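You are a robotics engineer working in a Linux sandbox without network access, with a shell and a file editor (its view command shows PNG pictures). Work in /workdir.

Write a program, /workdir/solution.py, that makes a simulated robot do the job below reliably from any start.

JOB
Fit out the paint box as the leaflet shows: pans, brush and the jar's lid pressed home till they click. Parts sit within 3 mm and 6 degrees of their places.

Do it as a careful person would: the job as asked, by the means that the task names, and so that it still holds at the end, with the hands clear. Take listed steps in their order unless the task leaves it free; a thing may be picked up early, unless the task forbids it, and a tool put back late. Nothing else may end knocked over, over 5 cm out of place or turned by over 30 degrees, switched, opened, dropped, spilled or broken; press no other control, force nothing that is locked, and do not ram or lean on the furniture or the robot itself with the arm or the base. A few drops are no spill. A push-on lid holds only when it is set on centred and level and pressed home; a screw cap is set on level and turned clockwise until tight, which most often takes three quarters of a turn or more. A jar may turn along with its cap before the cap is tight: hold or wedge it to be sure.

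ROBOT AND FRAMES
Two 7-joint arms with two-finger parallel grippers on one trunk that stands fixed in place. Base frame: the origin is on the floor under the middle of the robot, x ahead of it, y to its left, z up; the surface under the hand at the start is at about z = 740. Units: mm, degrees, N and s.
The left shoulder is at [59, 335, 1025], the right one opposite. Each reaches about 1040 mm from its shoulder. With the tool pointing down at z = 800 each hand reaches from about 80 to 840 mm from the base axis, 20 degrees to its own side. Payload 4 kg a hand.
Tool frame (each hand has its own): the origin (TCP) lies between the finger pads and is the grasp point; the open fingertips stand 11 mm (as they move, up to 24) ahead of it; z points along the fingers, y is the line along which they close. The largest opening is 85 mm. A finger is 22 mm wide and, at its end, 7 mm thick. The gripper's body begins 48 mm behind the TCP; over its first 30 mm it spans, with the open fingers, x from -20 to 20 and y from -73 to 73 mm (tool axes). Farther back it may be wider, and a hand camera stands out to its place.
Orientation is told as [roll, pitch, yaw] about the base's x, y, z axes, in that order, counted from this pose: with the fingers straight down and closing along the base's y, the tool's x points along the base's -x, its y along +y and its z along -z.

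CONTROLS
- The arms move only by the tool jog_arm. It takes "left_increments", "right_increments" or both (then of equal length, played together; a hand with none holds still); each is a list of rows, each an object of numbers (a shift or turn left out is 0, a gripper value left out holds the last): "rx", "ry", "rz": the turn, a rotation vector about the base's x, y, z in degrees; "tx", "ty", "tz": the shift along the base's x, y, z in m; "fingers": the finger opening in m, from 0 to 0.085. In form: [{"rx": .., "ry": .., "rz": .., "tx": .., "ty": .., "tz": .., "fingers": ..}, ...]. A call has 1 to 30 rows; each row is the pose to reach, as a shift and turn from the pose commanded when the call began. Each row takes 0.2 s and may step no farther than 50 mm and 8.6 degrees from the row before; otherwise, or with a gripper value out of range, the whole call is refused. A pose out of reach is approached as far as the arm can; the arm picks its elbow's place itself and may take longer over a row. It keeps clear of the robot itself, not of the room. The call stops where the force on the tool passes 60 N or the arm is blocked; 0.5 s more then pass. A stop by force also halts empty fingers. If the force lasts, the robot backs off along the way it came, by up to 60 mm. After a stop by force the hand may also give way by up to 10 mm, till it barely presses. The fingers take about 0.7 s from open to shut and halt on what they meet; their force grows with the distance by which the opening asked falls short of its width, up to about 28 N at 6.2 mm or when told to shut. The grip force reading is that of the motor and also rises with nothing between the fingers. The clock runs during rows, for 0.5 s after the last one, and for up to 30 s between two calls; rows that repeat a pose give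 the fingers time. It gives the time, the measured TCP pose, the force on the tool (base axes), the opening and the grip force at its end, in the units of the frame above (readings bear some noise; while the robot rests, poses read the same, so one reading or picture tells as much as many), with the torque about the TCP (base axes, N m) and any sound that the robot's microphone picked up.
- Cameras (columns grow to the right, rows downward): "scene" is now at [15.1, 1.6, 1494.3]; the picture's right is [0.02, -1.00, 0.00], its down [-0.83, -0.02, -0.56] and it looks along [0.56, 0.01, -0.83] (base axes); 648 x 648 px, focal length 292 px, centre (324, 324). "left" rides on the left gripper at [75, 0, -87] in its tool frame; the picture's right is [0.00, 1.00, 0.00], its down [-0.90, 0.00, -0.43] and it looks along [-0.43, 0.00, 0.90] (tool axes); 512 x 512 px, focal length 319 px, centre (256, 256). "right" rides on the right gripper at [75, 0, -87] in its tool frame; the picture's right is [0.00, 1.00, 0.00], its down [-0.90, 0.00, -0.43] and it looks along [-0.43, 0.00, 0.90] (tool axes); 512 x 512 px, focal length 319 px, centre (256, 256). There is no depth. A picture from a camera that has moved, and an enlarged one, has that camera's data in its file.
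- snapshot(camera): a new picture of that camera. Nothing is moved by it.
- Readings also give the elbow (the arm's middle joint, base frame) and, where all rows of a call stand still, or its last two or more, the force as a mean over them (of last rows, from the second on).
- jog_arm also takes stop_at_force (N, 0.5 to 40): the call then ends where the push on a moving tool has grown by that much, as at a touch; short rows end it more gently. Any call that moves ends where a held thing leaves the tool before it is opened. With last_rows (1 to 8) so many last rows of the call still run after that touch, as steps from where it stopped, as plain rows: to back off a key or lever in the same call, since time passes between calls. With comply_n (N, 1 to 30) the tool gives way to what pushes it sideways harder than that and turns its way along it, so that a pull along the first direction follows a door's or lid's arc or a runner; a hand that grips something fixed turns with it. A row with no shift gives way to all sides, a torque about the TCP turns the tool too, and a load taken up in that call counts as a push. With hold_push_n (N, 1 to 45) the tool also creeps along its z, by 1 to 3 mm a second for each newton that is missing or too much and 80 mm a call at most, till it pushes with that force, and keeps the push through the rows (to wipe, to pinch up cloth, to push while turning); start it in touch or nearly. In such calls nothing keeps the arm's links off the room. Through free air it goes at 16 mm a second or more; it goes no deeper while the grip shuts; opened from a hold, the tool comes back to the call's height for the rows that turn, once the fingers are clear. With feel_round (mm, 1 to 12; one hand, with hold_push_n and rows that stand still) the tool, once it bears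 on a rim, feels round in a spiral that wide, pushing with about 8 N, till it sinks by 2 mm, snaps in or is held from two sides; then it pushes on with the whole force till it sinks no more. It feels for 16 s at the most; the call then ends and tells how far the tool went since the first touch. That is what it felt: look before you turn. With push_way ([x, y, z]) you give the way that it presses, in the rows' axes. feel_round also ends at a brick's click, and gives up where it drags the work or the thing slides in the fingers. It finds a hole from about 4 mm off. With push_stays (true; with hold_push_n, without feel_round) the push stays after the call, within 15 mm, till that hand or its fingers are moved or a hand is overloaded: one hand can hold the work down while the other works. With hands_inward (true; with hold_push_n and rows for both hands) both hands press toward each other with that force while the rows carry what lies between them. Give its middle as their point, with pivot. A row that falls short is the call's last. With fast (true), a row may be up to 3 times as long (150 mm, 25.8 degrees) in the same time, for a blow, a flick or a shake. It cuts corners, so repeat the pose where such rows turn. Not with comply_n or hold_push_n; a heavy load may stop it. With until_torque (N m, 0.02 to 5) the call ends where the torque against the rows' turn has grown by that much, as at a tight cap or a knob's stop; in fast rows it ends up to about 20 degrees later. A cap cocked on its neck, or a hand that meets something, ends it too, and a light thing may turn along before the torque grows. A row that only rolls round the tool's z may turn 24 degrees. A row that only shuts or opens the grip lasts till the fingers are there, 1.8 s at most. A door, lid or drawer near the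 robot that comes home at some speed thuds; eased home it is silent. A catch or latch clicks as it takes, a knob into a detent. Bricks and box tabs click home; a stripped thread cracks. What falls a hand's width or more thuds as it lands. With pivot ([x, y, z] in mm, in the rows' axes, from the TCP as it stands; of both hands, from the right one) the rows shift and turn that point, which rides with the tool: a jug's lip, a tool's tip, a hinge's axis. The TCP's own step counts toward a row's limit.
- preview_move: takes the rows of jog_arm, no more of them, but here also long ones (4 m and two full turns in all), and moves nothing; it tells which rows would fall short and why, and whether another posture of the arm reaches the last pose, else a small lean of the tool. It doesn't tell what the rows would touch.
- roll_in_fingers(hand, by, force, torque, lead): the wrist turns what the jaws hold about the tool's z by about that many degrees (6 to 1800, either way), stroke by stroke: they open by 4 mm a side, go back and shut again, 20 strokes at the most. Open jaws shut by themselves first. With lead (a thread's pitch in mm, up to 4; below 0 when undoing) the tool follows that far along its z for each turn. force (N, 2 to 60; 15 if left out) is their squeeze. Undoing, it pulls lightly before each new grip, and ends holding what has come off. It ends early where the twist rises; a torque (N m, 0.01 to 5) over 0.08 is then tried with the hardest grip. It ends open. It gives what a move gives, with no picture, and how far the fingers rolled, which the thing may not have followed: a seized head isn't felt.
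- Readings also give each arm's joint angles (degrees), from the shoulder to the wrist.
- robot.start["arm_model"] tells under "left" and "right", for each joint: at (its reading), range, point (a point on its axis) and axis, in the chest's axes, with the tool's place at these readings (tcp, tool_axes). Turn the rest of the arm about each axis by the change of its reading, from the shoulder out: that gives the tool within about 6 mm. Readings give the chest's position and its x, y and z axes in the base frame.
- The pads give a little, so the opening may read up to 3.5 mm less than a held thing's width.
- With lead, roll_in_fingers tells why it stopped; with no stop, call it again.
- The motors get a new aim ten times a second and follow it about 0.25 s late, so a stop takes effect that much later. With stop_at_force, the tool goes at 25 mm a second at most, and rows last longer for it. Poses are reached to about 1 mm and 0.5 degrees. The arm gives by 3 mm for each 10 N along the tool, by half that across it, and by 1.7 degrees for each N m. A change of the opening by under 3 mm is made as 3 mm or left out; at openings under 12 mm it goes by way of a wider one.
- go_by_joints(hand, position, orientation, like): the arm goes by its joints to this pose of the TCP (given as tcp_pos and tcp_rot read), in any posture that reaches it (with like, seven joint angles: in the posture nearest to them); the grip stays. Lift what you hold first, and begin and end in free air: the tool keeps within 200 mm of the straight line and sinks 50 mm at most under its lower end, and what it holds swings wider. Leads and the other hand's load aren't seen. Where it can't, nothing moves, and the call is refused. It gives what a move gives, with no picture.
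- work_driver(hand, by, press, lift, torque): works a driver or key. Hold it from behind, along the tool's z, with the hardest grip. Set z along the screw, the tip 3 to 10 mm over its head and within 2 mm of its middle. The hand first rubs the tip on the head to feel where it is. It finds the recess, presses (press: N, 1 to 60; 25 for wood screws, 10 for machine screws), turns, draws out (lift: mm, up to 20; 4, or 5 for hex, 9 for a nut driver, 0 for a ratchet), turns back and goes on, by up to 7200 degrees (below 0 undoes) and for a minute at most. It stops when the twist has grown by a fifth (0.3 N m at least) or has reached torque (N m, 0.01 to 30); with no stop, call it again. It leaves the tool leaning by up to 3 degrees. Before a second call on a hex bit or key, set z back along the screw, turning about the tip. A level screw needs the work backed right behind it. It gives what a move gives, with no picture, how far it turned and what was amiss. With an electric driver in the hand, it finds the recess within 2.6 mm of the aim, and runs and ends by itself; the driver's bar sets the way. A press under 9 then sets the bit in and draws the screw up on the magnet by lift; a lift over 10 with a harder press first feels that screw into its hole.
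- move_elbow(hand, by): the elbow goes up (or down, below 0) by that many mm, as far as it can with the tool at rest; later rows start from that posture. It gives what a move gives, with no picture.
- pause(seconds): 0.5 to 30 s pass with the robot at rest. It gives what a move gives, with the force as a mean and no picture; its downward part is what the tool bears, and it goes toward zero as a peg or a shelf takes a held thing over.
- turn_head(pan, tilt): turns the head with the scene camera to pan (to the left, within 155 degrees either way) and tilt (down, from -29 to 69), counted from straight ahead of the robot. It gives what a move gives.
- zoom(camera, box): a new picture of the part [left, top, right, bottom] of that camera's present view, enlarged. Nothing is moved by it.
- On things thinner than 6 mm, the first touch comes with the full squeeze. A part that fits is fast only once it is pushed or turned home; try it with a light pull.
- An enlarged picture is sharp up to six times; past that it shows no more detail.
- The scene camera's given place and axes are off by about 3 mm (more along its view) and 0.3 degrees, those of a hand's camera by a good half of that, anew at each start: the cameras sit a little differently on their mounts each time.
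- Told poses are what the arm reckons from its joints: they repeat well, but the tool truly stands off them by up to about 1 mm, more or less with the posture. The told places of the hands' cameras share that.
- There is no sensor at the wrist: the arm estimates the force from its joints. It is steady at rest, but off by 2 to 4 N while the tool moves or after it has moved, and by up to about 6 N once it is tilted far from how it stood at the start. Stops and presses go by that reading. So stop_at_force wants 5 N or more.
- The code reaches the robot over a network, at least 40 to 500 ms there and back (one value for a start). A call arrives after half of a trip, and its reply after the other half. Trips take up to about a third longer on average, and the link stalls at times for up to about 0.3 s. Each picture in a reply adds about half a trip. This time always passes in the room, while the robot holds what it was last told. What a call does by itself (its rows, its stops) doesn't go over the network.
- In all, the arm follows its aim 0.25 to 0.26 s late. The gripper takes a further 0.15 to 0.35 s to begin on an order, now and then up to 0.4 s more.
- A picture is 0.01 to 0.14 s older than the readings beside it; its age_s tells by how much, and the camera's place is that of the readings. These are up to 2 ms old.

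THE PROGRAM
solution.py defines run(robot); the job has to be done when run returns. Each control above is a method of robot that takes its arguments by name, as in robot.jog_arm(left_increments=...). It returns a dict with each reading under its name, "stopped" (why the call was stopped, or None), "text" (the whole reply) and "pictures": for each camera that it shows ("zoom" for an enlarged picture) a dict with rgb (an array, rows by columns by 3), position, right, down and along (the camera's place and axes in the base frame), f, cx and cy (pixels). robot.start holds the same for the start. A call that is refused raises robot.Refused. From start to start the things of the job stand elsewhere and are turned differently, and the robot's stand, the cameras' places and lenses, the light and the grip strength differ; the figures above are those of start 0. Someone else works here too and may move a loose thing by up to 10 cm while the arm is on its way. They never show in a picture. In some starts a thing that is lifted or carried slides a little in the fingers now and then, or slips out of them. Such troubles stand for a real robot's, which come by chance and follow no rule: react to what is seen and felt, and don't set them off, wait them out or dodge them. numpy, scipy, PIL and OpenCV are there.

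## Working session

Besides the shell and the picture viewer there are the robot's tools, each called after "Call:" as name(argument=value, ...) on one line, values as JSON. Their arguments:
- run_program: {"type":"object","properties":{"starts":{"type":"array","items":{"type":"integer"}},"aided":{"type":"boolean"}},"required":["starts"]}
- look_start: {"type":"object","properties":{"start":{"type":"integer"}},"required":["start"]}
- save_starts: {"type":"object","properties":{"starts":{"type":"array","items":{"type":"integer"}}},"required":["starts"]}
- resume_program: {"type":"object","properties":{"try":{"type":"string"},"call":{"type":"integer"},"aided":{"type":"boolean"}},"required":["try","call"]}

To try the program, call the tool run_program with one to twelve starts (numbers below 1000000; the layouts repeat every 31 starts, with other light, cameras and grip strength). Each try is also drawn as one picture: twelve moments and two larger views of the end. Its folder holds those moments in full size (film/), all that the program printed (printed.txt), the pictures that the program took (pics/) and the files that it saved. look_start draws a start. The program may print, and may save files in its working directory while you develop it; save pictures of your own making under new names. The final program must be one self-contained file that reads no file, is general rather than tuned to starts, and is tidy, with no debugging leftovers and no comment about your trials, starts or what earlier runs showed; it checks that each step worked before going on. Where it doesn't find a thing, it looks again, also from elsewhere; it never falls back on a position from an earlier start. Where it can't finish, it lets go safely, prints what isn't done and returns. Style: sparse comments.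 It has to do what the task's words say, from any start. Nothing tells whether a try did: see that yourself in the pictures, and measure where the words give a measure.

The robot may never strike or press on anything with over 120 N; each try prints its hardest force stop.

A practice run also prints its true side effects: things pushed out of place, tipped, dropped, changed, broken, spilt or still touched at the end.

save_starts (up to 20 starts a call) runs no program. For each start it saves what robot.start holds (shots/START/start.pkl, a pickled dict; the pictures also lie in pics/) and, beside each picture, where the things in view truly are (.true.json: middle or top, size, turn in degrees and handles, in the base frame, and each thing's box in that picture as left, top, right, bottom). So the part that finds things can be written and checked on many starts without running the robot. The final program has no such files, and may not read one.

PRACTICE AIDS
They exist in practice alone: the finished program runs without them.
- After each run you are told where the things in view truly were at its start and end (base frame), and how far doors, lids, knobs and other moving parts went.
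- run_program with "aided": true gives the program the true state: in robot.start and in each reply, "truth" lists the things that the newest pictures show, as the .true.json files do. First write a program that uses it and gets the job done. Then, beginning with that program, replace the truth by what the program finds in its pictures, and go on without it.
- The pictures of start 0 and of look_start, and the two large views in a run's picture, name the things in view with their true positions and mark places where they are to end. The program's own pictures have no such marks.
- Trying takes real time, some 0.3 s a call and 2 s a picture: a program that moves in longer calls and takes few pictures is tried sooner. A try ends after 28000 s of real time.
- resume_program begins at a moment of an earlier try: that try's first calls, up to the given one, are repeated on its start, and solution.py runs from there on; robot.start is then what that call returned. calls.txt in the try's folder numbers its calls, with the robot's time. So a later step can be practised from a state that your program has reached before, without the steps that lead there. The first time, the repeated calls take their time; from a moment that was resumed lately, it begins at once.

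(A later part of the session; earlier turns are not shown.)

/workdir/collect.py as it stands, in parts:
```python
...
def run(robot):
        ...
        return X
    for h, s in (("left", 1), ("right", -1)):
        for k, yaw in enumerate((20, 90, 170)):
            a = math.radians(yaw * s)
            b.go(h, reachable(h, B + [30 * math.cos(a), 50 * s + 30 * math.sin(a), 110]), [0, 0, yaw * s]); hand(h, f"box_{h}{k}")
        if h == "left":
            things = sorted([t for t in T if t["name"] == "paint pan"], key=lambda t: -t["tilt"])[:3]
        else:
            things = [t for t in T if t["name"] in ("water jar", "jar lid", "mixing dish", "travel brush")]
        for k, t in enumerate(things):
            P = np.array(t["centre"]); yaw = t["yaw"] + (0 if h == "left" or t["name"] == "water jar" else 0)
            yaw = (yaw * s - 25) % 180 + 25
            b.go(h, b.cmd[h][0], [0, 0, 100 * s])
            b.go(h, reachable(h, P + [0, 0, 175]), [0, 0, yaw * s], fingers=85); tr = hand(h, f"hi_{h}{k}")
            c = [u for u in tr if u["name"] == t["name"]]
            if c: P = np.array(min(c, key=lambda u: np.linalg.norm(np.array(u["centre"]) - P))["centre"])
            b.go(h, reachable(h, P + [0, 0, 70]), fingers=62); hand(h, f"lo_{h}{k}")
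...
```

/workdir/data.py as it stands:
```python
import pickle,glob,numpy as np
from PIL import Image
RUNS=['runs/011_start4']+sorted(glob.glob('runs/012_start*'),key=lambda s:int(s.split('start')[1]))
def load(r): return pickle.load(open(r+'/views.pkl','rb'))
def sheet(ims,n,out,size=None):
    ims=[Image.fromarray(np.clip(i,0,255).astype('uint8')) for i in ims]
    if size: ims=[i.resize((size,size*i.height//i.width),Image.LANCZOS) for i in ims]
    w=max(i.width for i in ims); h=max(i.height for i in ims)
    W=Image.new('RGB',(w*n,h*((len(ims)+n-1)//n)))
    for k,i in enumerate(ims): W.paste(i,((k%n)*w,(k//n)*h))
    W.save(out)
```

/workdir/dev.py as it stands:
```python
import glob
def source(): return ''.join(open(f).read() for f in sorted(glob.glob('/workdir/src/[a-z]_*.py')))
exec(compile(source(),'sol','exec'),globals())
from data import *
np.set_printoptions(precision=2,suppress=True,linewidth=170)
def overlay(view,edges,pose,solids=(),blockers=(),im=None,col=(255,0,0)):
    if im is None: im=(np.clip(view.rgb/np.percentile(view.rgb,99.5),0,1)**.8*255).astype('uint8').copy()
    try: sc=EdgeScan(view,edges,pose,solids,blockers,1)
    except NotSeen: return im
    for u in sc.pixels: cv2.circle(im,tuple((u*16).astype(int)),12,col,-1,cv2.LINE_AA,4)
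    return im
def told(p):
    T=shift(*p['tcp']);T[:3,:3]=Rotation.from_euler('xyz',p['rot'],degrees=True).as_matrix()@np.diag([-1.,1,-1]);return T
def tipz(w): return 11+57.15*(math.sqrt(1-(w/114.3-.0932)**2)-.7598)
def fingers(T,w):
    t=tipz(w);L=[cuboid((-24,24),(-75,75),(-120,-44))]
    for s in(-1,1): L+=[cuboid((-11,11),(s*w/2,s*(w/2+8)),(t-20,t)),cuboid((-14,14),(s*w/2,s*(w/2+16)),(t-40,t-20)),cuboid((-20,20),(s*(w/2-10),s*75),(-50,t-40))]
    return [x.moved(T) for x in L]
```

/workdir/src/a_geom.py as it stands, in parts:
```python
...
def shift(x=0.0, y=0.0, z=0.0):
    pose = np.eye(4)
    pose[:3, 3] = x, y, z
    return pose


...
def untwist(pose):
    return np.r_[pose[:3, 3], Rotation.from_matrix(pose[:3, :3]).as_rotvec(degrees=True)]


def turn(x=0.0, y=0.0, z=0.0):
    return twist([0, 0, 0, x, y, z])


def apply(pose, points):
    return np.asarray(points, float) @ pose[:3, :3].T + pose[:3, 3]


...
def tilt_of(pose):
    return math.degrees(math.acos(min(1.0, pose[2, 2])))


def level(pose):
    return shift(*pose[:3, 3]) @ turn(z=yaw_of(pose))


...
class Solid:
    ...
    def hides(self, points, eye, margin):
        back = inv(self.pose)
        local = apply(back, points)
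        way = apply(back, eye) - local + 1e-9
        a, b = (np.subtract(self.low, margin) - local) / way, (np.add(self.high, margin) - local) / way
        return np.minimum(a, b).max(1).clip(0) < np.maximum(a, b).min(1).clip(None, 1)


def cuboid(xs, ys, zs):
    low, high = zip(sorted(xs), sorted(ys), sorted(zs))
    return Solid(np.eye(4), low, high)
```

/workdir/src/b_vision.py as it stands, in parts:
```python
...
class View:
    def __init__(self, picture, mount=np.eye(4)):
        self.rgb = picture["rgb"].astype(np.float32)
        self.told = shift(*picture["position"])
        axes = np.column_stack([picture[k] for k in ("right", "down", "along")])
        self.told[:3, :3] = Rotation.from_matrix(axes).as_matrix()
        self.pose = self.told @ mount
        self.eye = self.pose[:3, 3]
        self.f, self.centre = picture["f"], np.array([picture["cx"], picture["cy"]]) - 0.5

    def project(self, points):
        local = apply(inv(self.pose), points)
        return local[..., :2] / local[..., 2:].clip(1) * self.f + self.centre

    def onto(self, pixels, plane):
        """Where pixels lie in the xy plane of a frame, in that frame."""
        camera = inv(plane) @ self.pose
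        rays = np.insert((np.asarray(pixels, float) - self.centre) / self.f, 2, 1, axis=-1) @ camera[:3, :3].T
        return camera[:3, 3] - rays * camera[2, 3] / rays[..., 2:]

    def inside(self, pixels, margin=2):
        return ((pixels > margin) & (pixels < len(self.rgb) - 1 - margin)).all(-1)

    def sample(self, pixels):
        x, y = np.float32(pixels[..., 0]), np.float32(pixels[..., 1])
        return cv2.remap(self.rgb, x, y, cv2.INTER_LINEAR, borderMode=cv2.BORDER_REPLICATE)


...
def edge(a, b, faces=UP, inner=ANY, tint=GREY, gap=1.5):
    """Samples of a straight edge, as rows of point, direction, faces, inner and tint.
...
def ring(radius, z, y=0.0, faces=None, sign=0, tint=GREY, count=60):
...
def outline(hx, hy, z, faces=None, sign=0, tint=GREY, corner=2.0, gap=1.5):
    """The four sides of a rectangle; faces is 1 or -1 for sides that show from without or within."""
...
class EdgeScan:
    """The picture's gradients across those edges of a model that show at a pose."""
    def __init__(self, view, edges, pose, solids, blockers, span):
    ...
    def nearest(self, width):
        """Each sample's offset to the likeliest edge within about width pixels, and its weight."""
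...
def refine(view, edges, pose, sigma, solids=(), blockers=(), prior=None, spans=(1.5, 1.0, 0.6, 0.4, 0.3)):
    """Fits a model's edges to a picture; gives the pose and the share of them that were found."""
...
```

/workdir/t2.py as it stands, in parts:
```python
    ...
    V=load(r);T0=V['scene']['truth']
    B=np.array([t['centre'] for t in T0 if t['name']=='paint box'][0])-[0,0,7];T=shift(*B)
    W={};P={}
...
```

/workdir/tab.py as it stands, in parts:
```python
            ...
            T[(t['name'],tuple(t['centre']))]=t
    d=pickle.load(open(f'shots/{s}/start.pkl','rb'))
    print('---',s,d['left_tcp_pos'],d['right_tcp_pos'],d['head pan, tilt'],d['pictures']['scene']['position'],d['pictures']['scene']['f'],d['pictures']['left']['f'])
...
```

```bash
cd /workdir && python3 - <<'E'
s=open('src/b_vision.py').read()
s=s.replace('''    def __init__(self, picture, mount=np.eye(4)):
        self.rgb = picture["rgb"].astype(np.float32)
''','''    def __init__(self, picture, mount=np.eye(4), white=1.0):
        self.rgb = (picture["rgb"] / white).astype(np.float32)
''')
open('src/b_vision.py','w').write(s)
E
cat >> dev.py <<'E'
FITS=pickle.load(open('/workdir/boxfits.pkl','rb'))
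def vw(r,p):
    h=p.get('hand','scene');f=FITS[r]
    if h not in f['white']: return None
    return View(p,f['mount'].get(h,np.eye(4)),f['white'][h])
def hsv(c): return cv2.cvtColor(np.float32(c).reshape(1,1,3),cv2.COLOR_RGB2HSV)[0,0]
E
cat > t5.py <<'E'
from dev import *
rows=[]
for r in RUNS:
    V=load(r)
    for k,p in V.items():
        if k in('scene','leaf','sr'): continue
        v=vw(r,p)
        if v is None: continue
        bl=fingers(told(p),85 if k[:2] in('bo','hi') else 62) if 'tcp' in p else []
        for t in p['truth']:
            if t['name'] not in('paint pan','water jar'): continue
            P=np.array(t['centre'])+[0,0,6]
            if t['name']=='water jar': P=apply(shift(*t['centre'])@turn(z=t['yaw']),[17,17,9])
            px=v.project(P[None]+np.random.randn(20,3)*[1.5,1.5,0])
            if not v.inside(px,12).all() or any(b.hides(P[None],v.eye,6)[0] for b in bl): continue
            c=np.median(v.sample(px[None])[0],0);rows.append((t['name']=='water jar',k[:2]=='sl',*hsv(c)))
rows=np.array(rows)
for jar in(0,1):
  for sc in(1,0):
    R=rows[(rows[:,0]==jar)&(rows[:,1]==sc)][:,2:]
    C=np.array([48,22,357,332,272,222,178,112]) if not jar else np.array([200])
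    d=(R[:,:1]-C+180)%360-180;i=abs(d).argmin(1)
    for j in range(len(C)):
        m=i==j;print(jar,sc,C[j],m.sum(),np.percentile(d[m,j]+C[j],[0,5,50,95,100]).round(0),np.percentile(R[m,1],[0,5,50,100]),np.percentile(R[m,2],[0,50,100]).round(0))
E
python3 t5.py
```

```text
0 1 48 10 [47. 47. 47. 48. 48.] [0.82 0.83 0.86 0.89] [134. 145. 163.]
0 1 22 10 [18. 20. 23. 24. 24.] [0.56 0.64 0.82 0.84] [120. 139. 155.]
0 1 357 12 [357. 358. 358. 367. 369.] [0.03 0.04 0.75 0.77] [ 71. 112. 131.]
0 1 332 10 [307. 318. 333. 338. 340.] [0.02 0.08 0.52 0.53] [ 93. 137. 149.]
0 1 272 8 [262. 262. 263. 264. 264.] [0.59 0.59 0.61 0.62] [72. 86. 92.]
0 1 222 12 [223. 223. 225. 230. 231.] [0.05 0.05 0.71 0.75] [ 80. 110. 172.]
0 1 178 8 [184. 184. 185. 186. 187.] [0.64 0.64 0.72 0.75] [76. 83. 93.]
0 1 112 8 [110. 110. 113. 116. 116.] [0.08 0.24 0.58 0.6 ] [ 70.  81. 113.]
0 0 48 46 [45. 46. 47. 48. 48.] [0.63 0.64 0.75 0.86] [124. 155. 185.]
0 0 22 26 [18. 19. 23. 24. 24.] [0.61 0.65 0.81 0.86] [ 84. 143. 168.]
0 0 357 25 [356. 357. 358. 359. 359.] [0.5  0.53 0.67 0.72] [101. 127. 146.]
0 0 332 21 [331. 332. 333. 334. 335.] [0.47 0.5  0.52 0.53] [109. 142. 167.]
0 0 272 14 [258. 259. 259. 261. 263.] [0.45 0.46 0.49 0.58] [ 86. 108. 130.]
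0 0 222 14 [224. 224. 226. 227. 227.] [0.51 0.52 0.61 0.72] [ 85. 123. 131.]
0 0 178 22 [184. 184. 185. 186. 186.] [0.5  0.52 0.7  0.76] [ 73.  88. 105.]
0 0 112 15 [113. 114. 117. 120. 121.] [0.36 0.38 0.45 0.55] [ 81.  99. 111.]Traceback (most recent call last):
  File "/workdir/t5.py", line 24, in <module>
    m=i==j;print(jar,sc,C[j],m.sum(),np.percentile(d[m,j]+C[j],[0,5,50,95,100]).round(0),np.percentile(R[m,1],[0,5,50,100]),np.percentile(R[m,2],[0,50,100]).round(0))
                                     ~~~~~~~~~~~~~^^^^^^^^^^^^^^^^^^^^^^^^^^^^^
    return _quantile_unchecked(
        a, q, axis, out, overwrite_input, method, keepdims, weights)
    return _ureduce(a,
                    func=_quantile_ureduce_func,
    ...<5 lines>...
                    overwrite_input=overwrite_input,
                    method=method)
    r = func(a, **kwargs)
    result = _quantile(arr,
                       quantiles=q,
    ...<2 lines>...
                       out=out,
                       weights=wgt)
    slices_having_nans = np.isnan(arr[-1, ...])
                                  ~~~^^^^^^^^^
IndexError: index -1 is out of bounds for axis 0 with size 0
```

```bash
cd /workdir && cat > calpart.py <<'E'
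from dev import *
import sys
from scipy.spatial import cKDTree
BLUE=np.array([0,0,1.])
def tint_of(hue):
    c=cv2.cvtColor(np.float32([[[hue,1,1]]]),cv2.COLOR_HSV2RGB)[0,0].astype(float);c-=c.mean();return c/norm(c)
def pan(q,hue):
    t=tint_of(hue)
    return [outline(q['ix'],q['iy'],14,1,1,t,corner=3,gap=1.4*q['ix']/21.2),outline(q['px'],q['py'],q['pz'],-1,1,t,corner=3,gap=1.4*q['px']/21.2),
      outline(22.5,q['oy'],q['oz'],-1,1,corner=3,gap=2.1),outline(q['cx'],q['cy'],14,1,1,corner=3,gap=2.1),outline(q['bx'],q['by'],0,1,0,corner=3,gap=3)]
def fixed(hx,hy,z,nx,ny,faces=None,sign=0,tint=GREY,corner=3):
    rows=[]
    for out,far,half,n in(((1,0,0),hx,hy,ny),((-1,0,0),hx,hy,ny),((0,1,0),hy,hx,nx),((0,-1,0),hy,hx,nx)):
        out=np.array(out,float);m=far*out+(0,0,z);a=np.cross(UP,out)*(half-corner)
        rows.append(edge(m-a,m+a,UP if faces is None else faces*out,-sign*out,tint,2*(half-corner)/(n+.5)))
    return np.concatenate(rows)
def pan(q,hue):
    t=tint_of(hue)
    return [fixed(q['ix'],q['iy'],14,24,14,1,1,t),fixed(q['px'],q['py'],q['pz'],24,14,-1,1,t),fixed(22.5,q['oy'],q['oz'],18,10,-1,1,BLUE),fixed(q['cx'],q['cy'],14,18,10,1,1),fixed(q['bx'],q['by'],0,12,7,1,0)]
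def dish(q,h): return [fixed(q['hx'],60,16,14,38,-1,1,BLUE),fixed(q['cx'],q['cy'],16,14,38,1,1),fixed(q['bx'],q['by'],0,10,26,1,0),np.concatenate([ring(q['r'],16,y*q['p'],count=36) for y in(-1,0,1)])]
def jar(q,h): return [ring(q['ri'],39,sign=-1),ring(q['ro'],39,faces=-1),ring(q['rc'],39,faces=1,sign=1),fixed(21,21,q['sz'],18,18,-1,0),fixed(q['c'],q['c'],q['cz'],18,18,1,1),fixed(q['b'],q['b'],0,12,12,1,0,corner=5)]
def lid(q,h): return [ring(18,q['z'],faces=-1,sign=1,tint=BLUE,count=80),ring(q['rc'],13,faces=1,sign=1,count=80),ring(q['rb'],0,faces=1,count=60)]
M=dict(pan=(pan,dict(ix=21.2,iy=12.7,px=21.2,py=12.7,pz=12.7,oy=14,oz=13.8,cx=22.4,cy=13.9,bx=21.5,by=13),'paint pan',14,90,['ix','iy','px','py','pz','oy','cx','cy','bx','by']),
 dish=(dish,dict(hx=24,cx=23.8,cy=59.8,bx=24,by=60,r=17.5,p=39),'mixing dish',16,90,['hx','cx','cy','bx','by','r','p']),
 jar=(jar,dict(ri=12,ro=14.5,rc=14.5,sz=28,c=20,cz=29,b=20.5),'water jar',39,0,['ri','ro','rc','sz','c','cz','b']),
 lid=(lid,dict(z=12.5,rc=17.5,rb=18),'jar lid',13,0,['rc','rb']))
kind=sys.argv[1];fn,q,name,H,dy,N=M[kind];items=[]
SOL=[cuboid((-20,20),(-20,20),(0,28)),cuboid((-10,10),(-14,14),(0,38.5)),cuboid((-14,14),(-10,10),(0,38.5))] if kind=='jar' else []
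SIG=[5,5,6,10,10,8 if kind!='lid' else .01]
for r in RUNS:
    V=load(r)
    for k,p in V.items():
        if k[:2]!='zo' or p['target'][0]!=name: continue
        v=vw(r,p)
        if v is None: continue
        t=min([t for t in p['truth'] if t['name']==name],key=lambda t:norm(t['centre']-p['target'][1]),default=None)
        if t is None: continue
        T=shift(*t['centre'])@turn(z=t['yaw']+dy)@shift(z=-H/2);bl=fingers(told(p),62)
        hue=hsv(np.median(v.sample(v.project(apply(T,np.random.randn(30,3)*[3,3,0]+[0,0,H]))[None])[0],0))[0]
        E=np.concatenate(fn(q,hue));best=None
        for a in([(0,0)]+[(t['tilt']*math.cos(a),t['tilt']*math.sin(a)) for a in np.arange(8)*math.pi/4]*(t['tilt']>2)):
            try: f=refine(v,E,T@shift(z=H/2)@turn(*a)@shift(z=-H/2),SIG,SOL,bl,spans=(2.5,1.5,1,.6,.4,.3))
            except NotSeen: continue
            if best is None or f[1]>best[1]: best=f
        if best: items.append([v,best[0],bl,hue,t,r[-4:]+k])
for it in range(4):
    Hh=np.eye(len(N))*1.;g=np.zeros(len(N));found=[]
    for I in items:
        v,T,bl,hue,t,_=I;G=fn(q,hue);E=np.concatenate(G);grp=np.concatenate([[i]*len(x) for i,x in enumerate(G)])
        D=[(np.concatenate(fn(dict(q,**{n:q[n]+.01}),hue))[:,0]-E[:,0])*100 for n in N]
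        T,ql=refine(v,E,T,SIG,SOL,bl,spans=(.6,.4,.3));I[1]=T
        sc=EdgeScan(v,E,T,SOL,bl,2);off,w=sc.nearest(max(1.5,(.7 if it<2 else .4)*sc.scale));idx=cKDTree(E[:,0]).query(sc.points)[1]
        found.append([np.mean((w>.3)[grp[idx]==i]&(abs(off)<.25*sc.scale)[grp[idx]==i]) for i in range(len(G))])
        Jq=np.column_stack([(sc.jacobian[:,:3]*d[idx]).sum(1) for d in D]);w=w/(1+(off/((.6 if it<2 else .25)*sc.scale))**2)**2
        Jp=sc.jacobian;A=(Jp.T*w)@Jp+np.eye(6)*1e-3;C=(Jq.T*w)@Jp
        Hh+=(Jq.T*w)@Jq-C@np.linalg.solve(A,C.T);g+=(Jq.T*w)@off-C@np.linalg.solve(A,(Jp.T*w)@off)
    for n,x in zip(N,np.linalg.solve(Hh,g)): q[n]+=x
print({n:round(float(q[n]),2) for n in q},'found',np.nanmean(found,0))
ims=[]
for v,T,bl,hue,t,tag in items:
    E=np.concatenate(fn(q,hue));T,ql=refine(v,E,T,SIG,SOL,bl,spans=(.6,.4,.3))
    print(tag,apply(T,[0,0,H/2])-t['centre'],'tilt',round(tilt_of(T),1),t['tilt'],'z',round(T[2,3],1),'q',round(ql,2));ims.append(overlay(v,E,T,SOL,bl))
sheet(ims[:8],4,f'v/cal_{kind}.png',480)
E
python3 calpart.py pan & python3 calpart.py dish > /tmp/d.txt; wait; cat /tmp/d.txt; python3 calpart.py jar; python3 calpart.py lid
```

```text
{'ix': 20.91, 'iy': 12.93, 'px': 20.93, 'py': 12.59, 'pz': 12.91, 'oy': 14.1, 'oz': 13.8, 'cx': 22.49, 'cy': 14.09, 'bx': 21.48, 'by': 12.59} found [1.   1.   1.   0.94 0.96]
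art4zo_left0 [0.89 0.38 0.41] tilt 1.0 0 z 746.4 q 1.0
art4zo_left1 [0.49 1.23 0.23] tilt 1.4 0 z 746.2 q 0.99
art4zo_left2 [ 0.93  0.31 -0.01] tilt 1.0 0 z 746.0 q 1.0
art9zo_left0 [-0.14  0.27 -0.16] tilt 11.7 11 z 745.0 q 0.99
art9zo_left1 [-0.07  0.03 -0.01] tilt 8.7 10 z 744.1 q 0.99
art9zo_left2 [-1.19  0.38 -0.3 ] tilt 9.4 9 z 743.8 q 1.0
rt13zo_left0 [-0.17  1.77 -0.46] tilt 17.4 17 z 745.9 q 1.0
rt13zo_left1 [-0.69  0.23  0.38] tilt 14.6 15 z 746.6 q 0.98
rt13zo_left2 [0.16 1.05 0.38] tilt 1.1 0 z 746.4 q 1.0
rt14zo_left0 [ 0.3 -0.4 -0.3] tilt 10.4 10 z 743.8 q 1.0
rt14zo_left1 [-0.18 -0.42  0.11] tilt 9.6 10 z 744.2 q 0.95
rt14zo_left2 [ 0.18 -0.63  0.21] tilt 0.9 0 z 746.2 q 1.0
rt21zo_left1 [-0.19 -0.13 -0.01] tilt 11.7 11 z 744.1 q 1.0
rt21zo_left2 [0.1  0.43 0.3 ] tilt 1.1 0 z 746.3 q 1.0
rt26zo_left0 [ 0.03  2.06 -0.16] tilt 9.5 9 z 743.9 q 0.98
rt26zo_left1 [-0.04  1.25  0.44] tilt 1.1 0 z 746.4 q 1.0
rt26zo_left2 [0.01 1.34 0.46] tilt 2.5 0 z 746.5 q 0.95
rt28zo_left0 [-0.53 -0.23 -0.24] tilt 13.0 13 z 744.9 q 0.97
rt28zo_left1 [-0.53  0.18  0.17] tilt 1.2 0 z 746.2 q 1.0
rt28zo_left2 [-0.54  0.53 -0.01] tilt 1.1 0 z 746.0 q 1.0
rt30zo_left0 [0.14 0.61 0.25] tilt 1.0 0 z 746.2 q 1.0
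rt30zo_left1 [-0.32  0.46  0.48] tilt 2.8 0 z 746.5 q 0.9
rt30zo_left2 [-0.19  0.77  0.41] tilt 1.3 0 z 740.4 q 1.0
{'hx': 23.95, 'cx': 23.68, 'cy': 59.75, 'bx': 23.68, 'by': 59.71, 'r': 17.44, 'p': 38.09} found [1.   0.99 0.97 0.79]
art4zo_right0 [ 0.37  0.34 -0.39] tilt 0.5 0 z 745.6 q 0.97
art7zo_right0 [-0.09  0.68  0.54] tilt 0.1 0 z 746.5 q 0.95
art9zo_right0 [-0.13 -0.49 -0.22] tilt 4.9 5 z 744.8 q 0.89
rt13zo_right0 [ 0.39  0.47 -0.46] tilt 0.2 0 z 745.5 q 0.98
rt14zo_right0 [-0.48  0.22 -0.36] tilt 0.1 0 z 745.6 q 0.96
rt21zo_right0 [-0.47  0.29 -0.12] tilt 6.2 7 z 743.9 q 0.94
rt25zo_right0 [-0.26 -0.73  0.  ] tilt 0.3 0 z 746.0 q 0.95
rt26zo_right0 [ 0.17  0.75 -0.12] tilt 0.2 0 z 745.9 q 0.89
rt28zo_right0 [ 0.5   0.19 -0.26] tilt 0.4 0 z 745.7 q 0.97
rt30zo_right0 [-0.71 -0.57  0.04] tilt 0.3 0 z 740.0 q 0.87
{'ri': 12.04, 'ro': 14.37, 'rc': 14.73, 'sz': 29.36, 'c': 20.48, 'cz': 29.27, 'b': 20.08} found [1.   0.67 0.52 0.99 0.95 0.98]
art4zo_right1 [-0.79 -0.37 -0.9 ] tilt 0.7 0 z 744.6 q 0.84
art7zo_right1 [ 0.4  -0.68 -0.93] tilt 0.7 0 z 744.6 q 0.91
art9zo_right1 [ 1.07 -1.1  -0.79] tilt 0.5 0 z 744.7 q 0.93
rt13zo_right1 [ 0.82 -0.24 -1.06] tilt 0.6 0 z 744.4 q 0.93
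rt14zo_right1 [-0.39 -0.73 -0.87] tilt 0.6 0 z 744.6 q 0.92
rt21zo_right1 [-0.87  0.68 -0.9 ] tilt 0.4 0 z 744.6 q 0.83
rt25zo_right1 [-0.75 -1.02 -0.95] tilt 0.7 0 z 744.6 q 0.88
rt26zo_right1 [-0.12 -0.06 -0.82] tilt 0.7 0 z 744.7 q 0.9
rt28zo_right1 [ 0.51 -0.96 -0.72] tilt 0.5 0 z 744.8 q 0.89
rt30zo_right1 [ 0.3  -1.31 -0.79] tilt 0.5 0 z 744.7 q 0.9
{'z': 12.5, 'rc': 17.88, 'rb': 17.83} found [0.98 0.92 0.88]
art4zo_right2 [ 0.32 -0.06  0.71] tilt 1.0 0 z 746.2 q 0.93
art7zo_right2 [ 0.3  -0.41  1.03] tilt 0.9 0 z 746.5 q 0.91
art9zo_right2 [ 0.57 -0.01  0.99] tilt 0.9 0 z 746.5 q 0.95
rt13zo_right2 [0.62 0.56 0.76] tilt 0.8 0 z 746.3 q 0.95
rt14zo_right2 [-0.16  0.29  1.05] tilt 0.3 0 z 746.6 q 0.93
rt21zo_right2 [0.55 0.52 0.72] tilt 0.8 0 z 746.2 q 0.94
rt25zo_right2 [-0.4  -0.42  0.78] tilt 0.7 0 z 746.3 q 0.93
rt26zo_right2 [0.37 0.41 0.08] tilt 10.2 11 z 743.7 q 0.93
rt28zo_right2 [ 0.64 -0.42  0.34] tilt 15.3 17 z 745.1 q 0.93
rt30zo_right2 [ 0.18 -0.1   1.04] tilt 1.0 0 z 746.5 q 0.95
```

```bash
cd /workdir && python3 - <<'E'
s=open('calpart.py').read()
s=s.replace("""        Hh+=(Jq.T*w)@Jq-C@np.linalg.solve(A,C.T);g+=(Jq.T*w)@off-C@np.linalg.solve(A,(Jp.T*w)@off)""",
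"""        gp=(Jp.T*w)@off
        if t['tilt']==0:
            L=level(T);L[2,3]=746 if T[2,3]>743 else 740;K=np.diag([0,0,1/.3**2,1/.1**2,1/.1**2,0])*5;A=A+K;gp=gp+K@untwist(inv(T)@L)
        Hh+=(Jq.T*w)@Jq-C@np.linalg.solve(A,C.T);g+=(Jq.T*w)@off-C@np.linalg.solve(A,gp)""")
s=s.replace("def jar(q,h): return [ring(q['ri'],39,sign=-1),ring(q['ro'],39,faces=-1),ring(q['rc'],39,faces=1,sign=1)","def jar(q,h): return [ring(q['ri'],q['z'],sign=-1),ring(q['ro'],q['z'],faces=-1),ring(q['rc'],q['z'],faces=1,sign=1)")
s=s.replace("dict(ri=12,ro=14.5,rc=14.5,sz=28,c=20,cz=29,b=20.5),'water jar',39,0,['ri'","dict(z=38,ri=12,ro=14.5,rc=14.5,sz=28,c=20.5,cz=28,b=20.),'water jar',39,0,['z','ri'")
s=s.replace("cuboid((-20,20),(-20,20),(0,28)),cuboid((-10,10),(-14,14),(0,38.5)),cuboid((-14,14),(-10,10),(0,38.5))","cuboid((-19,19),(-19,19),(0,27)),cuboid((-7,7),(-12,12),(0,37)),cuboid((-12,12),(-7,7),(0,37))")
s=s.replace("['rc','rb']))","['z','rc','rb']))").replace("['ix','iy','px','py','pz','oy',","['ix','iy','px','py','pz','oy','oz',")
s=s.replace("range(4):\n    Hh","range(6):\n    Hh")
open('calpart.py','w').write(s)
E
python3 calpart.py pan | cut -c1-220 & python3 calpart.py dish > /tmp/d.txt; wait; head -3 /tmp/d.txt; python3 calpart.py jar | head -5; python3 calpart.py lid; python3 -c "
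from data import *
sheet([np.array(Image.open(f'v/cal_{k}.png'))[:480] for k in('pan','dish','jar','lid')],1,'v/a.png',1500)"
```

```text
{'ix': 21.13, 'iy': 12.74, 'px': 20.95, 'py': 12.47, 'pz': 13.03, 'oy': 13.97, 'oz': 13.95, 'cx': 22.73, 'cy': 13.89, 'bx': 21.54, 'by': 12.73} found [0.99 1.   1.   0.95 0.93]
art4zo_left0 [0.91 0.55 0.15] tilt 0.1 0 z 746.2 q 1.0
art4zo_left1 [ 0.34  1.18 -0.01] tilt 0.2 0 z 746.0 q 0.99
art4zo_left2 [ 1.01  0.48 -0.3 ] tilt 0.2 0 z 745.7 q 1.0
art9zo_left0 [-0.28  0.57 -0.84] tilt 11.2 11 z 744.3 q 0.99
art9zo_left1 [ 0.14  0.32 -0.56] tilt 9.0 10 z 743.5 q 0.97
art9zo_left2 [-1.32  0.5  -0.64] tilt 8.7 9 z 743.4 q 1.0
rt13zo_left0 [-0.14  1.81 -0.67] tilt 17.0 17 z 745.6 q 1.0
rt13zo_left1 [-0.99  0.33 -0.21] tilt 14.9 15 z 746.0 q 0.98
rt13zo_left2 [0.22 1.21 0.13] tilt 0.3 0 z 746.1 q 1.0
rt14zo_left0 [ 0.32 -0.38 -0.41] tilt 9.9 10 z 743.7 q 0.99
rt14zo_left1 [-0.51 -0.38 -0.47] tilt 10.2 10 z 743.6 q 0.96
rt14zo_left2 [ 0.15 -0.47 -0.03] tilt 0.3 0 z 746.0 q 1.0
rt21zo_left1 [-0.22 -0.08 -0.19] tilt 11.1 11 z 743.9 q 1.0
rt21zo_left2 [0.21 0.53 0.06] tilt 0.2 0 z 746.1 q 1.0
rt26zo_left0 [ 0.85  2.55 -1.38] tilt 9.0 9 z 742.7 q 0.97
rt26zo_left1 [0.03 1.43 0.14] tilt 0.1 0 z 746.1 q 1.0
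rt26zo_left2 [-0.1   1.29  0.72] tilt 0.8 0 z 746.7 q 0.95
rt28zo_left0 [ 0.1   0.02 -1.29] tilt 12.4 13 z 743.9 q 0.95
rt28zo_left1 [-0.52  0.34 -0.07] tilt 0.2 0 z 745.9 q 1.0
rt28zo_left2 [-0.52  0.69 -0.25] tilt 0.0 0 z 745.7 q 1.0
rt30zo_left0 [ 0.15  0.78 -0.01] tilt 0.2 0 z 746.0 q 1.0
rt30zo_left1 [-0.34  0.56  0.73] tilt 1.5 0 z 746.7 q 0.9
rt30zo_left2 [-0.32  0.88  0.16] tilt 0.2 0 z 740.2 q 1.0
{'hx': 23.93, 'cx': 23.64, 'cy': 59.67, 'bx': 23.66, 'by': 59.64, 'r': 17.43, 'p': 38.01} found [1.   0.99 0.97 0.8 ]
art4zo_right0 [ 0.33  0.42 -0.27] tilt 0.5 0 z 745.7 q 0.96
art7zo_right0 [-0.07  0.76  0.65] tilt 0.1 0 z 746.6 q 0.96
{'z': 38.07, 'ri': 11.96, 'ro': 14.12, 'rc': 14.08, 'sz': 27.99, 'c': 20.39, 'cz': 28.27, 'b': 20.6} found [1.   0.68 0.55 0.99 0.95 0.99]
art4zo_right1 [-0.77 -0.37  0.4 ] tilt 0.2 0 z 745.9 q 0.96
art7zo_right1 [ 0.37 -0.65  0.41] tilt 0.3 0 z 745.9 q 0.92
art9zo_right1 [ 1.06 -1.05  0.56] tilt 0.1 0 z 746.1 q 0.9
rt13zo_right1 [ 0.8  -0.2   0.28] tilt 0.1 0 z 745.8 q 0.94
{'z': 12.52, 'rc': 18.11, 'rb': 17.95} found [0.97 0.9  0.91]
art4zo_right2 [ 0.21 -0.29  0.38] tilt 0.9 0 z 745.9 q 0.9
art7zo_right2 [ 0.51 -0.58  0.67] tilt 0.3 0 z 746.2 q 0.92
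art9zo_right2 [ 0.61 -0.29  0.61] tilt 0.5 0 z 746.1 q 0.96
rt13zo_right2 [0.61 0.27 0.35] tilt 0.5 0 z 745.8 q 0.96
rt14zo_right2 [-0.43  0.21  0.66] tilt 0.3 0 z 746.2 q 0.91
rt21zo_right2 [0.51 0.25 0.34] tilt 0.4 0 z 745.8 q 0.96
rt25zo_right2 [-0.21 -0.61  0.4 ] tilt 0.3 0 z 745.9 q 0.94
rt26zo_right2 [ 0.16  0.34 -0.2 ] tilt 10.7 11 z 743.4 q 0.92
rt28zo_right2 [ 0.62 -0.78 -0.19] tilt 15.6 17 z 744.6 q 0.93
rt30zo_right2 [ 0.29 -0.31  0.73] tilt 0.3 0 z 746.2 q 0.91
```

View /workdir/v/a.png

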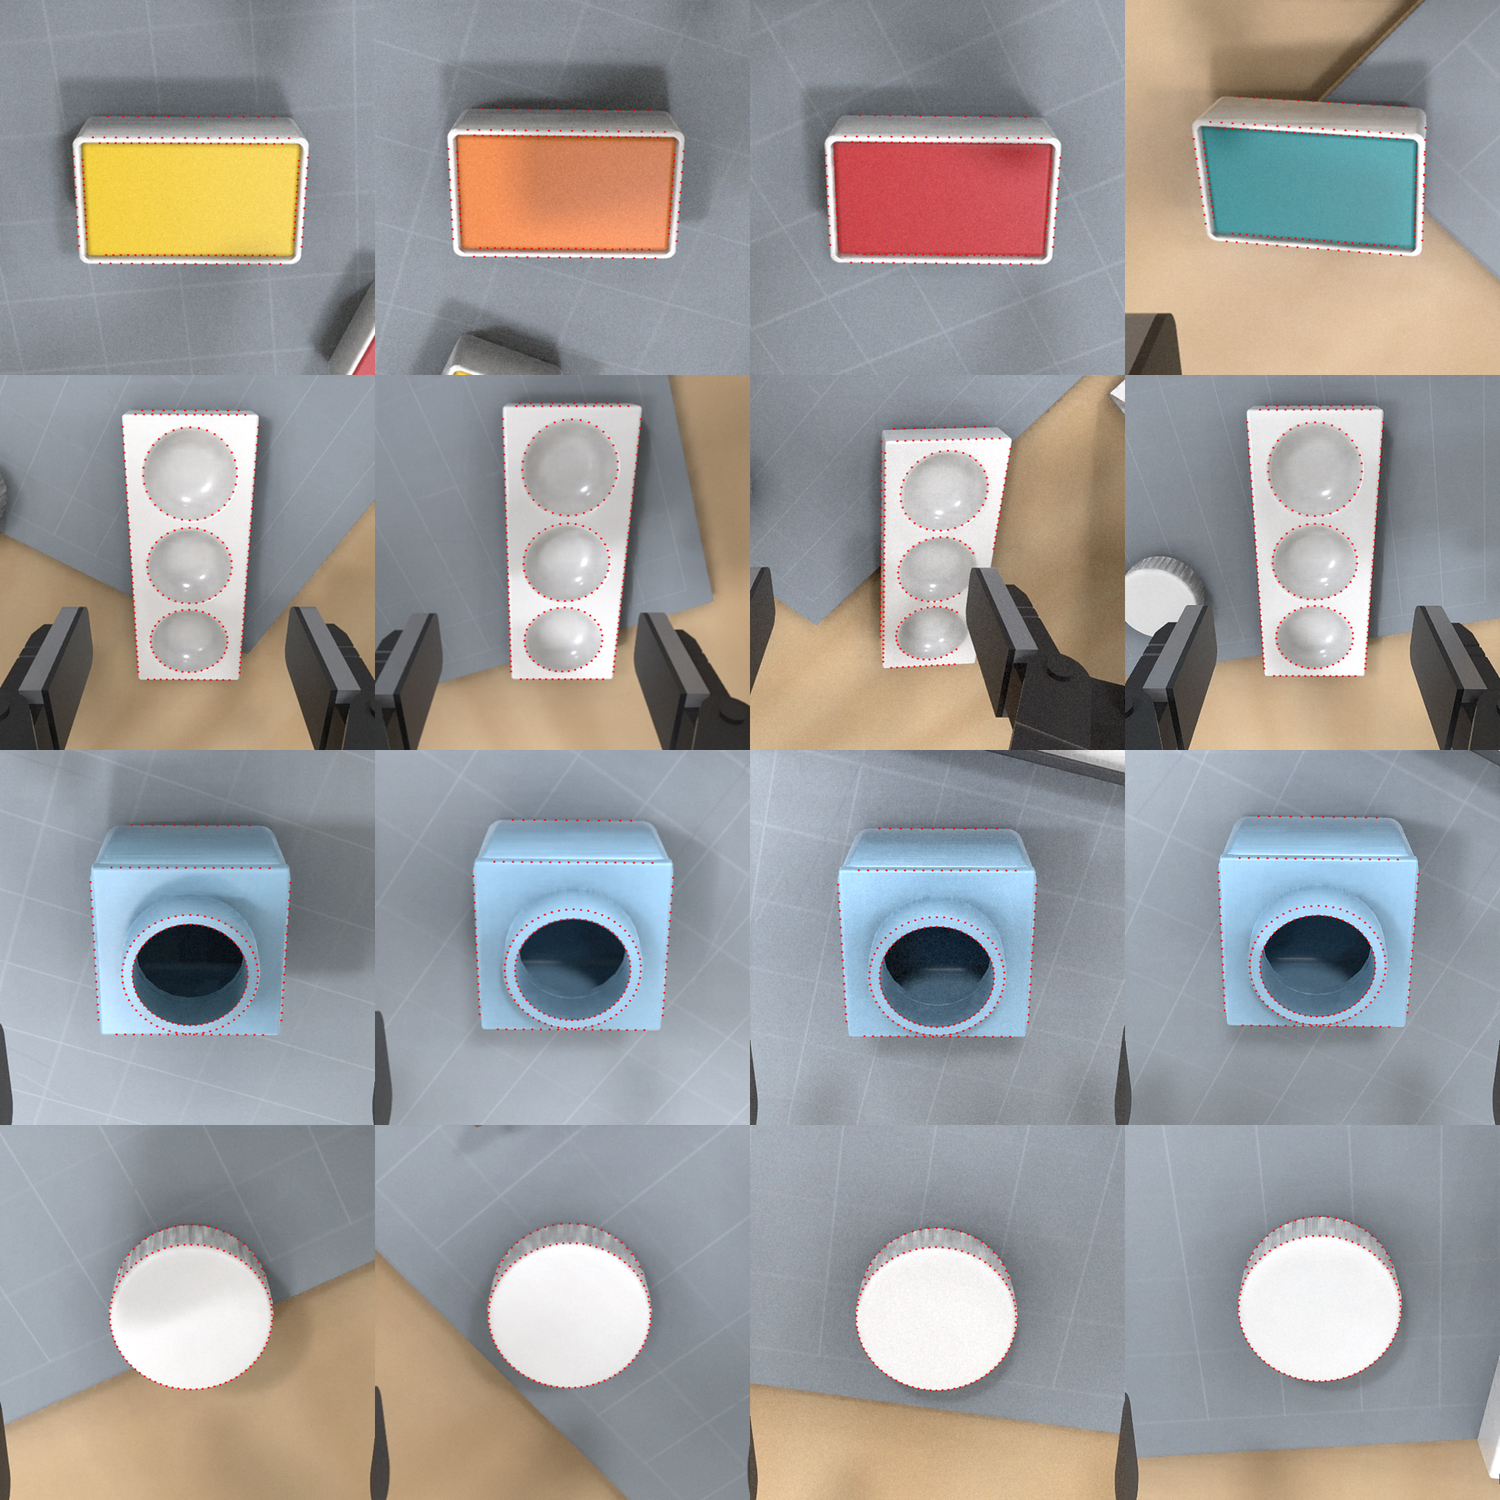

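```bash
cd /workdir && cat > t6.py <<'E'
from dev import *
def flat(v,plane,xs,ys):
    P=np.stack(np.meshgrid(xs,ys,[0.],indexing='ij'),-1)[:,:,0];return v.sample(v.project(apply(plane,P)))
ims=[]
for r in RUNS[:5]:
    V=load(r);p=[p for k,p in V.items() if k[:2]=='zo' and p['target'][0]=='travel brush'][0];v=vw(r,p)
    t=[t for t in p['truth'] if t['name']=='travel brush'][0];print(t['centre'],t['yaw'],t['tilt'],t['foot_top_z'],p['tcp'])
    ys=np.arange(-90,90,.1);xs=np.arange(-10,10,.1);im=flat(v,shift(*t['centre']),xs,ys);ims.append(im*1.6)
    red=ndimage.gaussian_filter(im[...,0]-im[...,1],2)
    out=[]
    for y in(78,70,60,50,40,20,10,0,-10,-20,-38):
        g=np.gradient(red[:,int((y+90)*10)]);out.append((xs[g.argmin()]-xs[g.argmax()])/2)
    c=int(np.argmax(red[:,900:1100].mean(1)));g=np.gradient(red[c-10:c+10].mean(0));print(np.array(out),'ends',ys[g.argmin()],ys[400:700][g[400:700].argmax()],ys[200:400][g[200:400].argmin()])
sheet(ims,1,'v/a.png')
# leaflet
for r in RUNS[:4]:
    V=load(r);v=vw(r,V['leaf']);t=[t for t in V['leaf']['truth'] if 'leaflet' in t['name']][0];print(t['centre'],t['size'],t['yaw'],t['foot_top_z'])
V=load(RUNS[0]);v=vw(RUNS[0],V['leaf'])
px=np.array([[1404-1296,96],[1922-1296,93],[1431-1296,458],[1906-1296,452]],float)
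a=v.onto(px[:2],shift(z=1005));b=v.onto(px[2:],shift(z=741));print(a,b)
E
python3 t6.py
```

```text
[537.0, -200.0, 758.0] -90.0 15 [754.0, 763.0] [537.1, -199.8, 827.3]
[1.75 2.15 2.7  3.05 3.3  3.4  3.4  3.35 3.4  3.3  3.25] ends 79.89999999999034 -42.10000000000272 -64.10000000000147
[587.0, -200.0, 758.0] -90.0 15 [754.0, 763.0] [587.1, -199.6, 827.8]
[1.75 2.2  2.85 3.1  3.35 3.45 3.35 3.55 3.45 3.4  3.4 ] ends 80.29999999999032 -42.10000000000272 -64.10000000000147
[537.0, -200.0, 758.0] -90.0 15 [754.0, 763.0] [538.0, -199.5, 828.7]
[1.75 2.2  2.7  3.05 3.2  3.35 3.3  3.2  3.3  3.25 3.25] ends 79.59999999999036 -43.20000000000266 -65.00000000000142
[537.0, -400.0, 758.0] -90.0 15 [754.0, 763.0] [537.0, -400.5, 828.8]
[1.85 2.25 2.8  3.15 3.25 3.35 3.4  3.4  3.4  3.4  3.4 ] ends 80.39999999999031 -42.400000000002706 -64.00000000000148
[537.0, -300.0, 758.0] -90.0 15 [754.0, 763.0] [537.4, -300.2, 828.8]
[1.75 2.2  2.7  3.05 3.25 3.3  3.2  3.3  3.25 3.25 3.3 ] ends 79.99999999999034 -42.90000000000268 -64.80000000000143
[901.0, 21.0, 873.0] [420.0, 193.0, 265.0] -90.0 [740.0, 1005.0]Traceback (most recent call last):
  File "/workdir/t6.py", line 17, in <module>
    V=load(r);v=vw(r,V['leaf']);t=[t for t in V['leaf']['truth'] if 'leaflet' in t['name']][0];print(t['centre'],t['size'],t['yaw'],t['foot_top_z'])
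                                  ~~~~~~~~~~~~~~~~~~~~~~~~~~~~~~~~~~~~~~~~~~~~~~~~~~~~~~~~~^^^
IndexError: list index out of range
```

View /workdir/v/a.png

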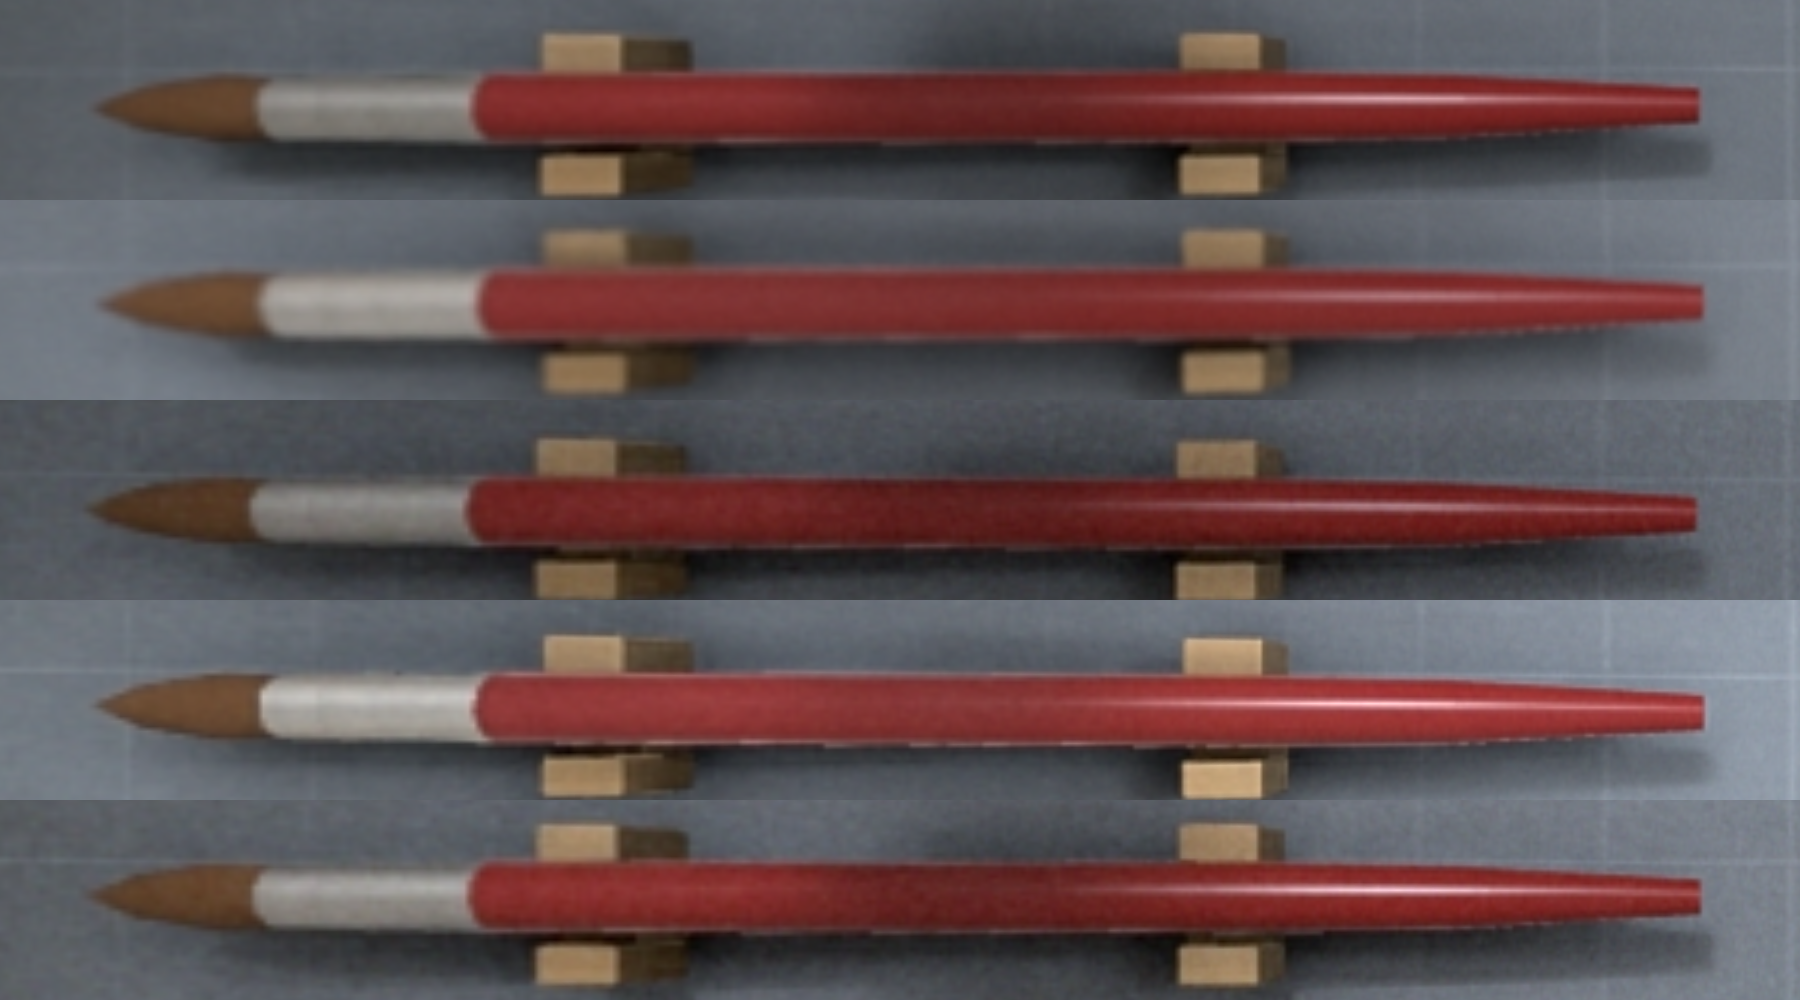

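```bash
cd /workdir && cat > t6.py <<'E'
from dev import *
def flat(v,plane,xs,ys):
    P=np.stack(np.meshgrid(xs,ys,[0.],indexing='ij'),-1)[:,:,0];return v.sample(v.project(apply(plane,P)))
V=load(RUNS[0]);v=vw(RUNS[0],V['leaf'])
px=np.array([[1404-1296,96],[1922-1296,93],[1431-1296,458],[1906-1296,452]],float)
a=v.onto(px[:2],shift(z=1005));b=v.onto(px[2:],shift(z=741));print(a,b)
import json
for s in range(31):
    S=pickle.load(open(f'shots/{s}/start.pkl','rb'));T={}
    for f in glob.glob(f'shots/{s}/**/*.true.json',recursive=True):
        j=json.load(open(f));j=j if isinstance(j,list) else j.get('things',j)
        for t in j: T[t['name']]=t
    if 'paint box leaflet' in T and 'paint box' in T: print(s,np.subtract(T['paint box leaflet']['centre'],T['paint box']['centre']),T['paint box leaflet']['yaw'],end=' | ')
ims=[]
for r in RUNS[:4]:
    V=load(r);v=vw(r,V['leaf']);B=FITS[r]['box']['sl'][0]
    P=shift(round(B[0,3]/50+.14)*50-7+164,B[1,3],741)@turn(y=-63)
    ims.append(flat(v,P,np.arange(320,-20,-.7),np.arange(280,-280,-.7))*1.4)
sheet(ims,2,'v/a.png')
E
python3 t6.py
```

```text
[[ 956.69  233.87    0.  ]
 [ 961.63 -187.38    0.  ]] [[ 807.42  232.46    0.  ]
 [ 815.18 -191.57    0.  ]]
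4 [258. -39. 120.] -90.0 | 5 [253. -32. 120.] -89.0 | 8 [257.   9. 120.] -91.0 | 16 [250.   0. 120.] -90.0 | 17 [250.   0. 120.] -90.0 | 20 [250.   0. 120.] -90.0 | 24 [250.   0. 120.] -90.0 | 28 [253. -14. 120.] -91.0 | 
```

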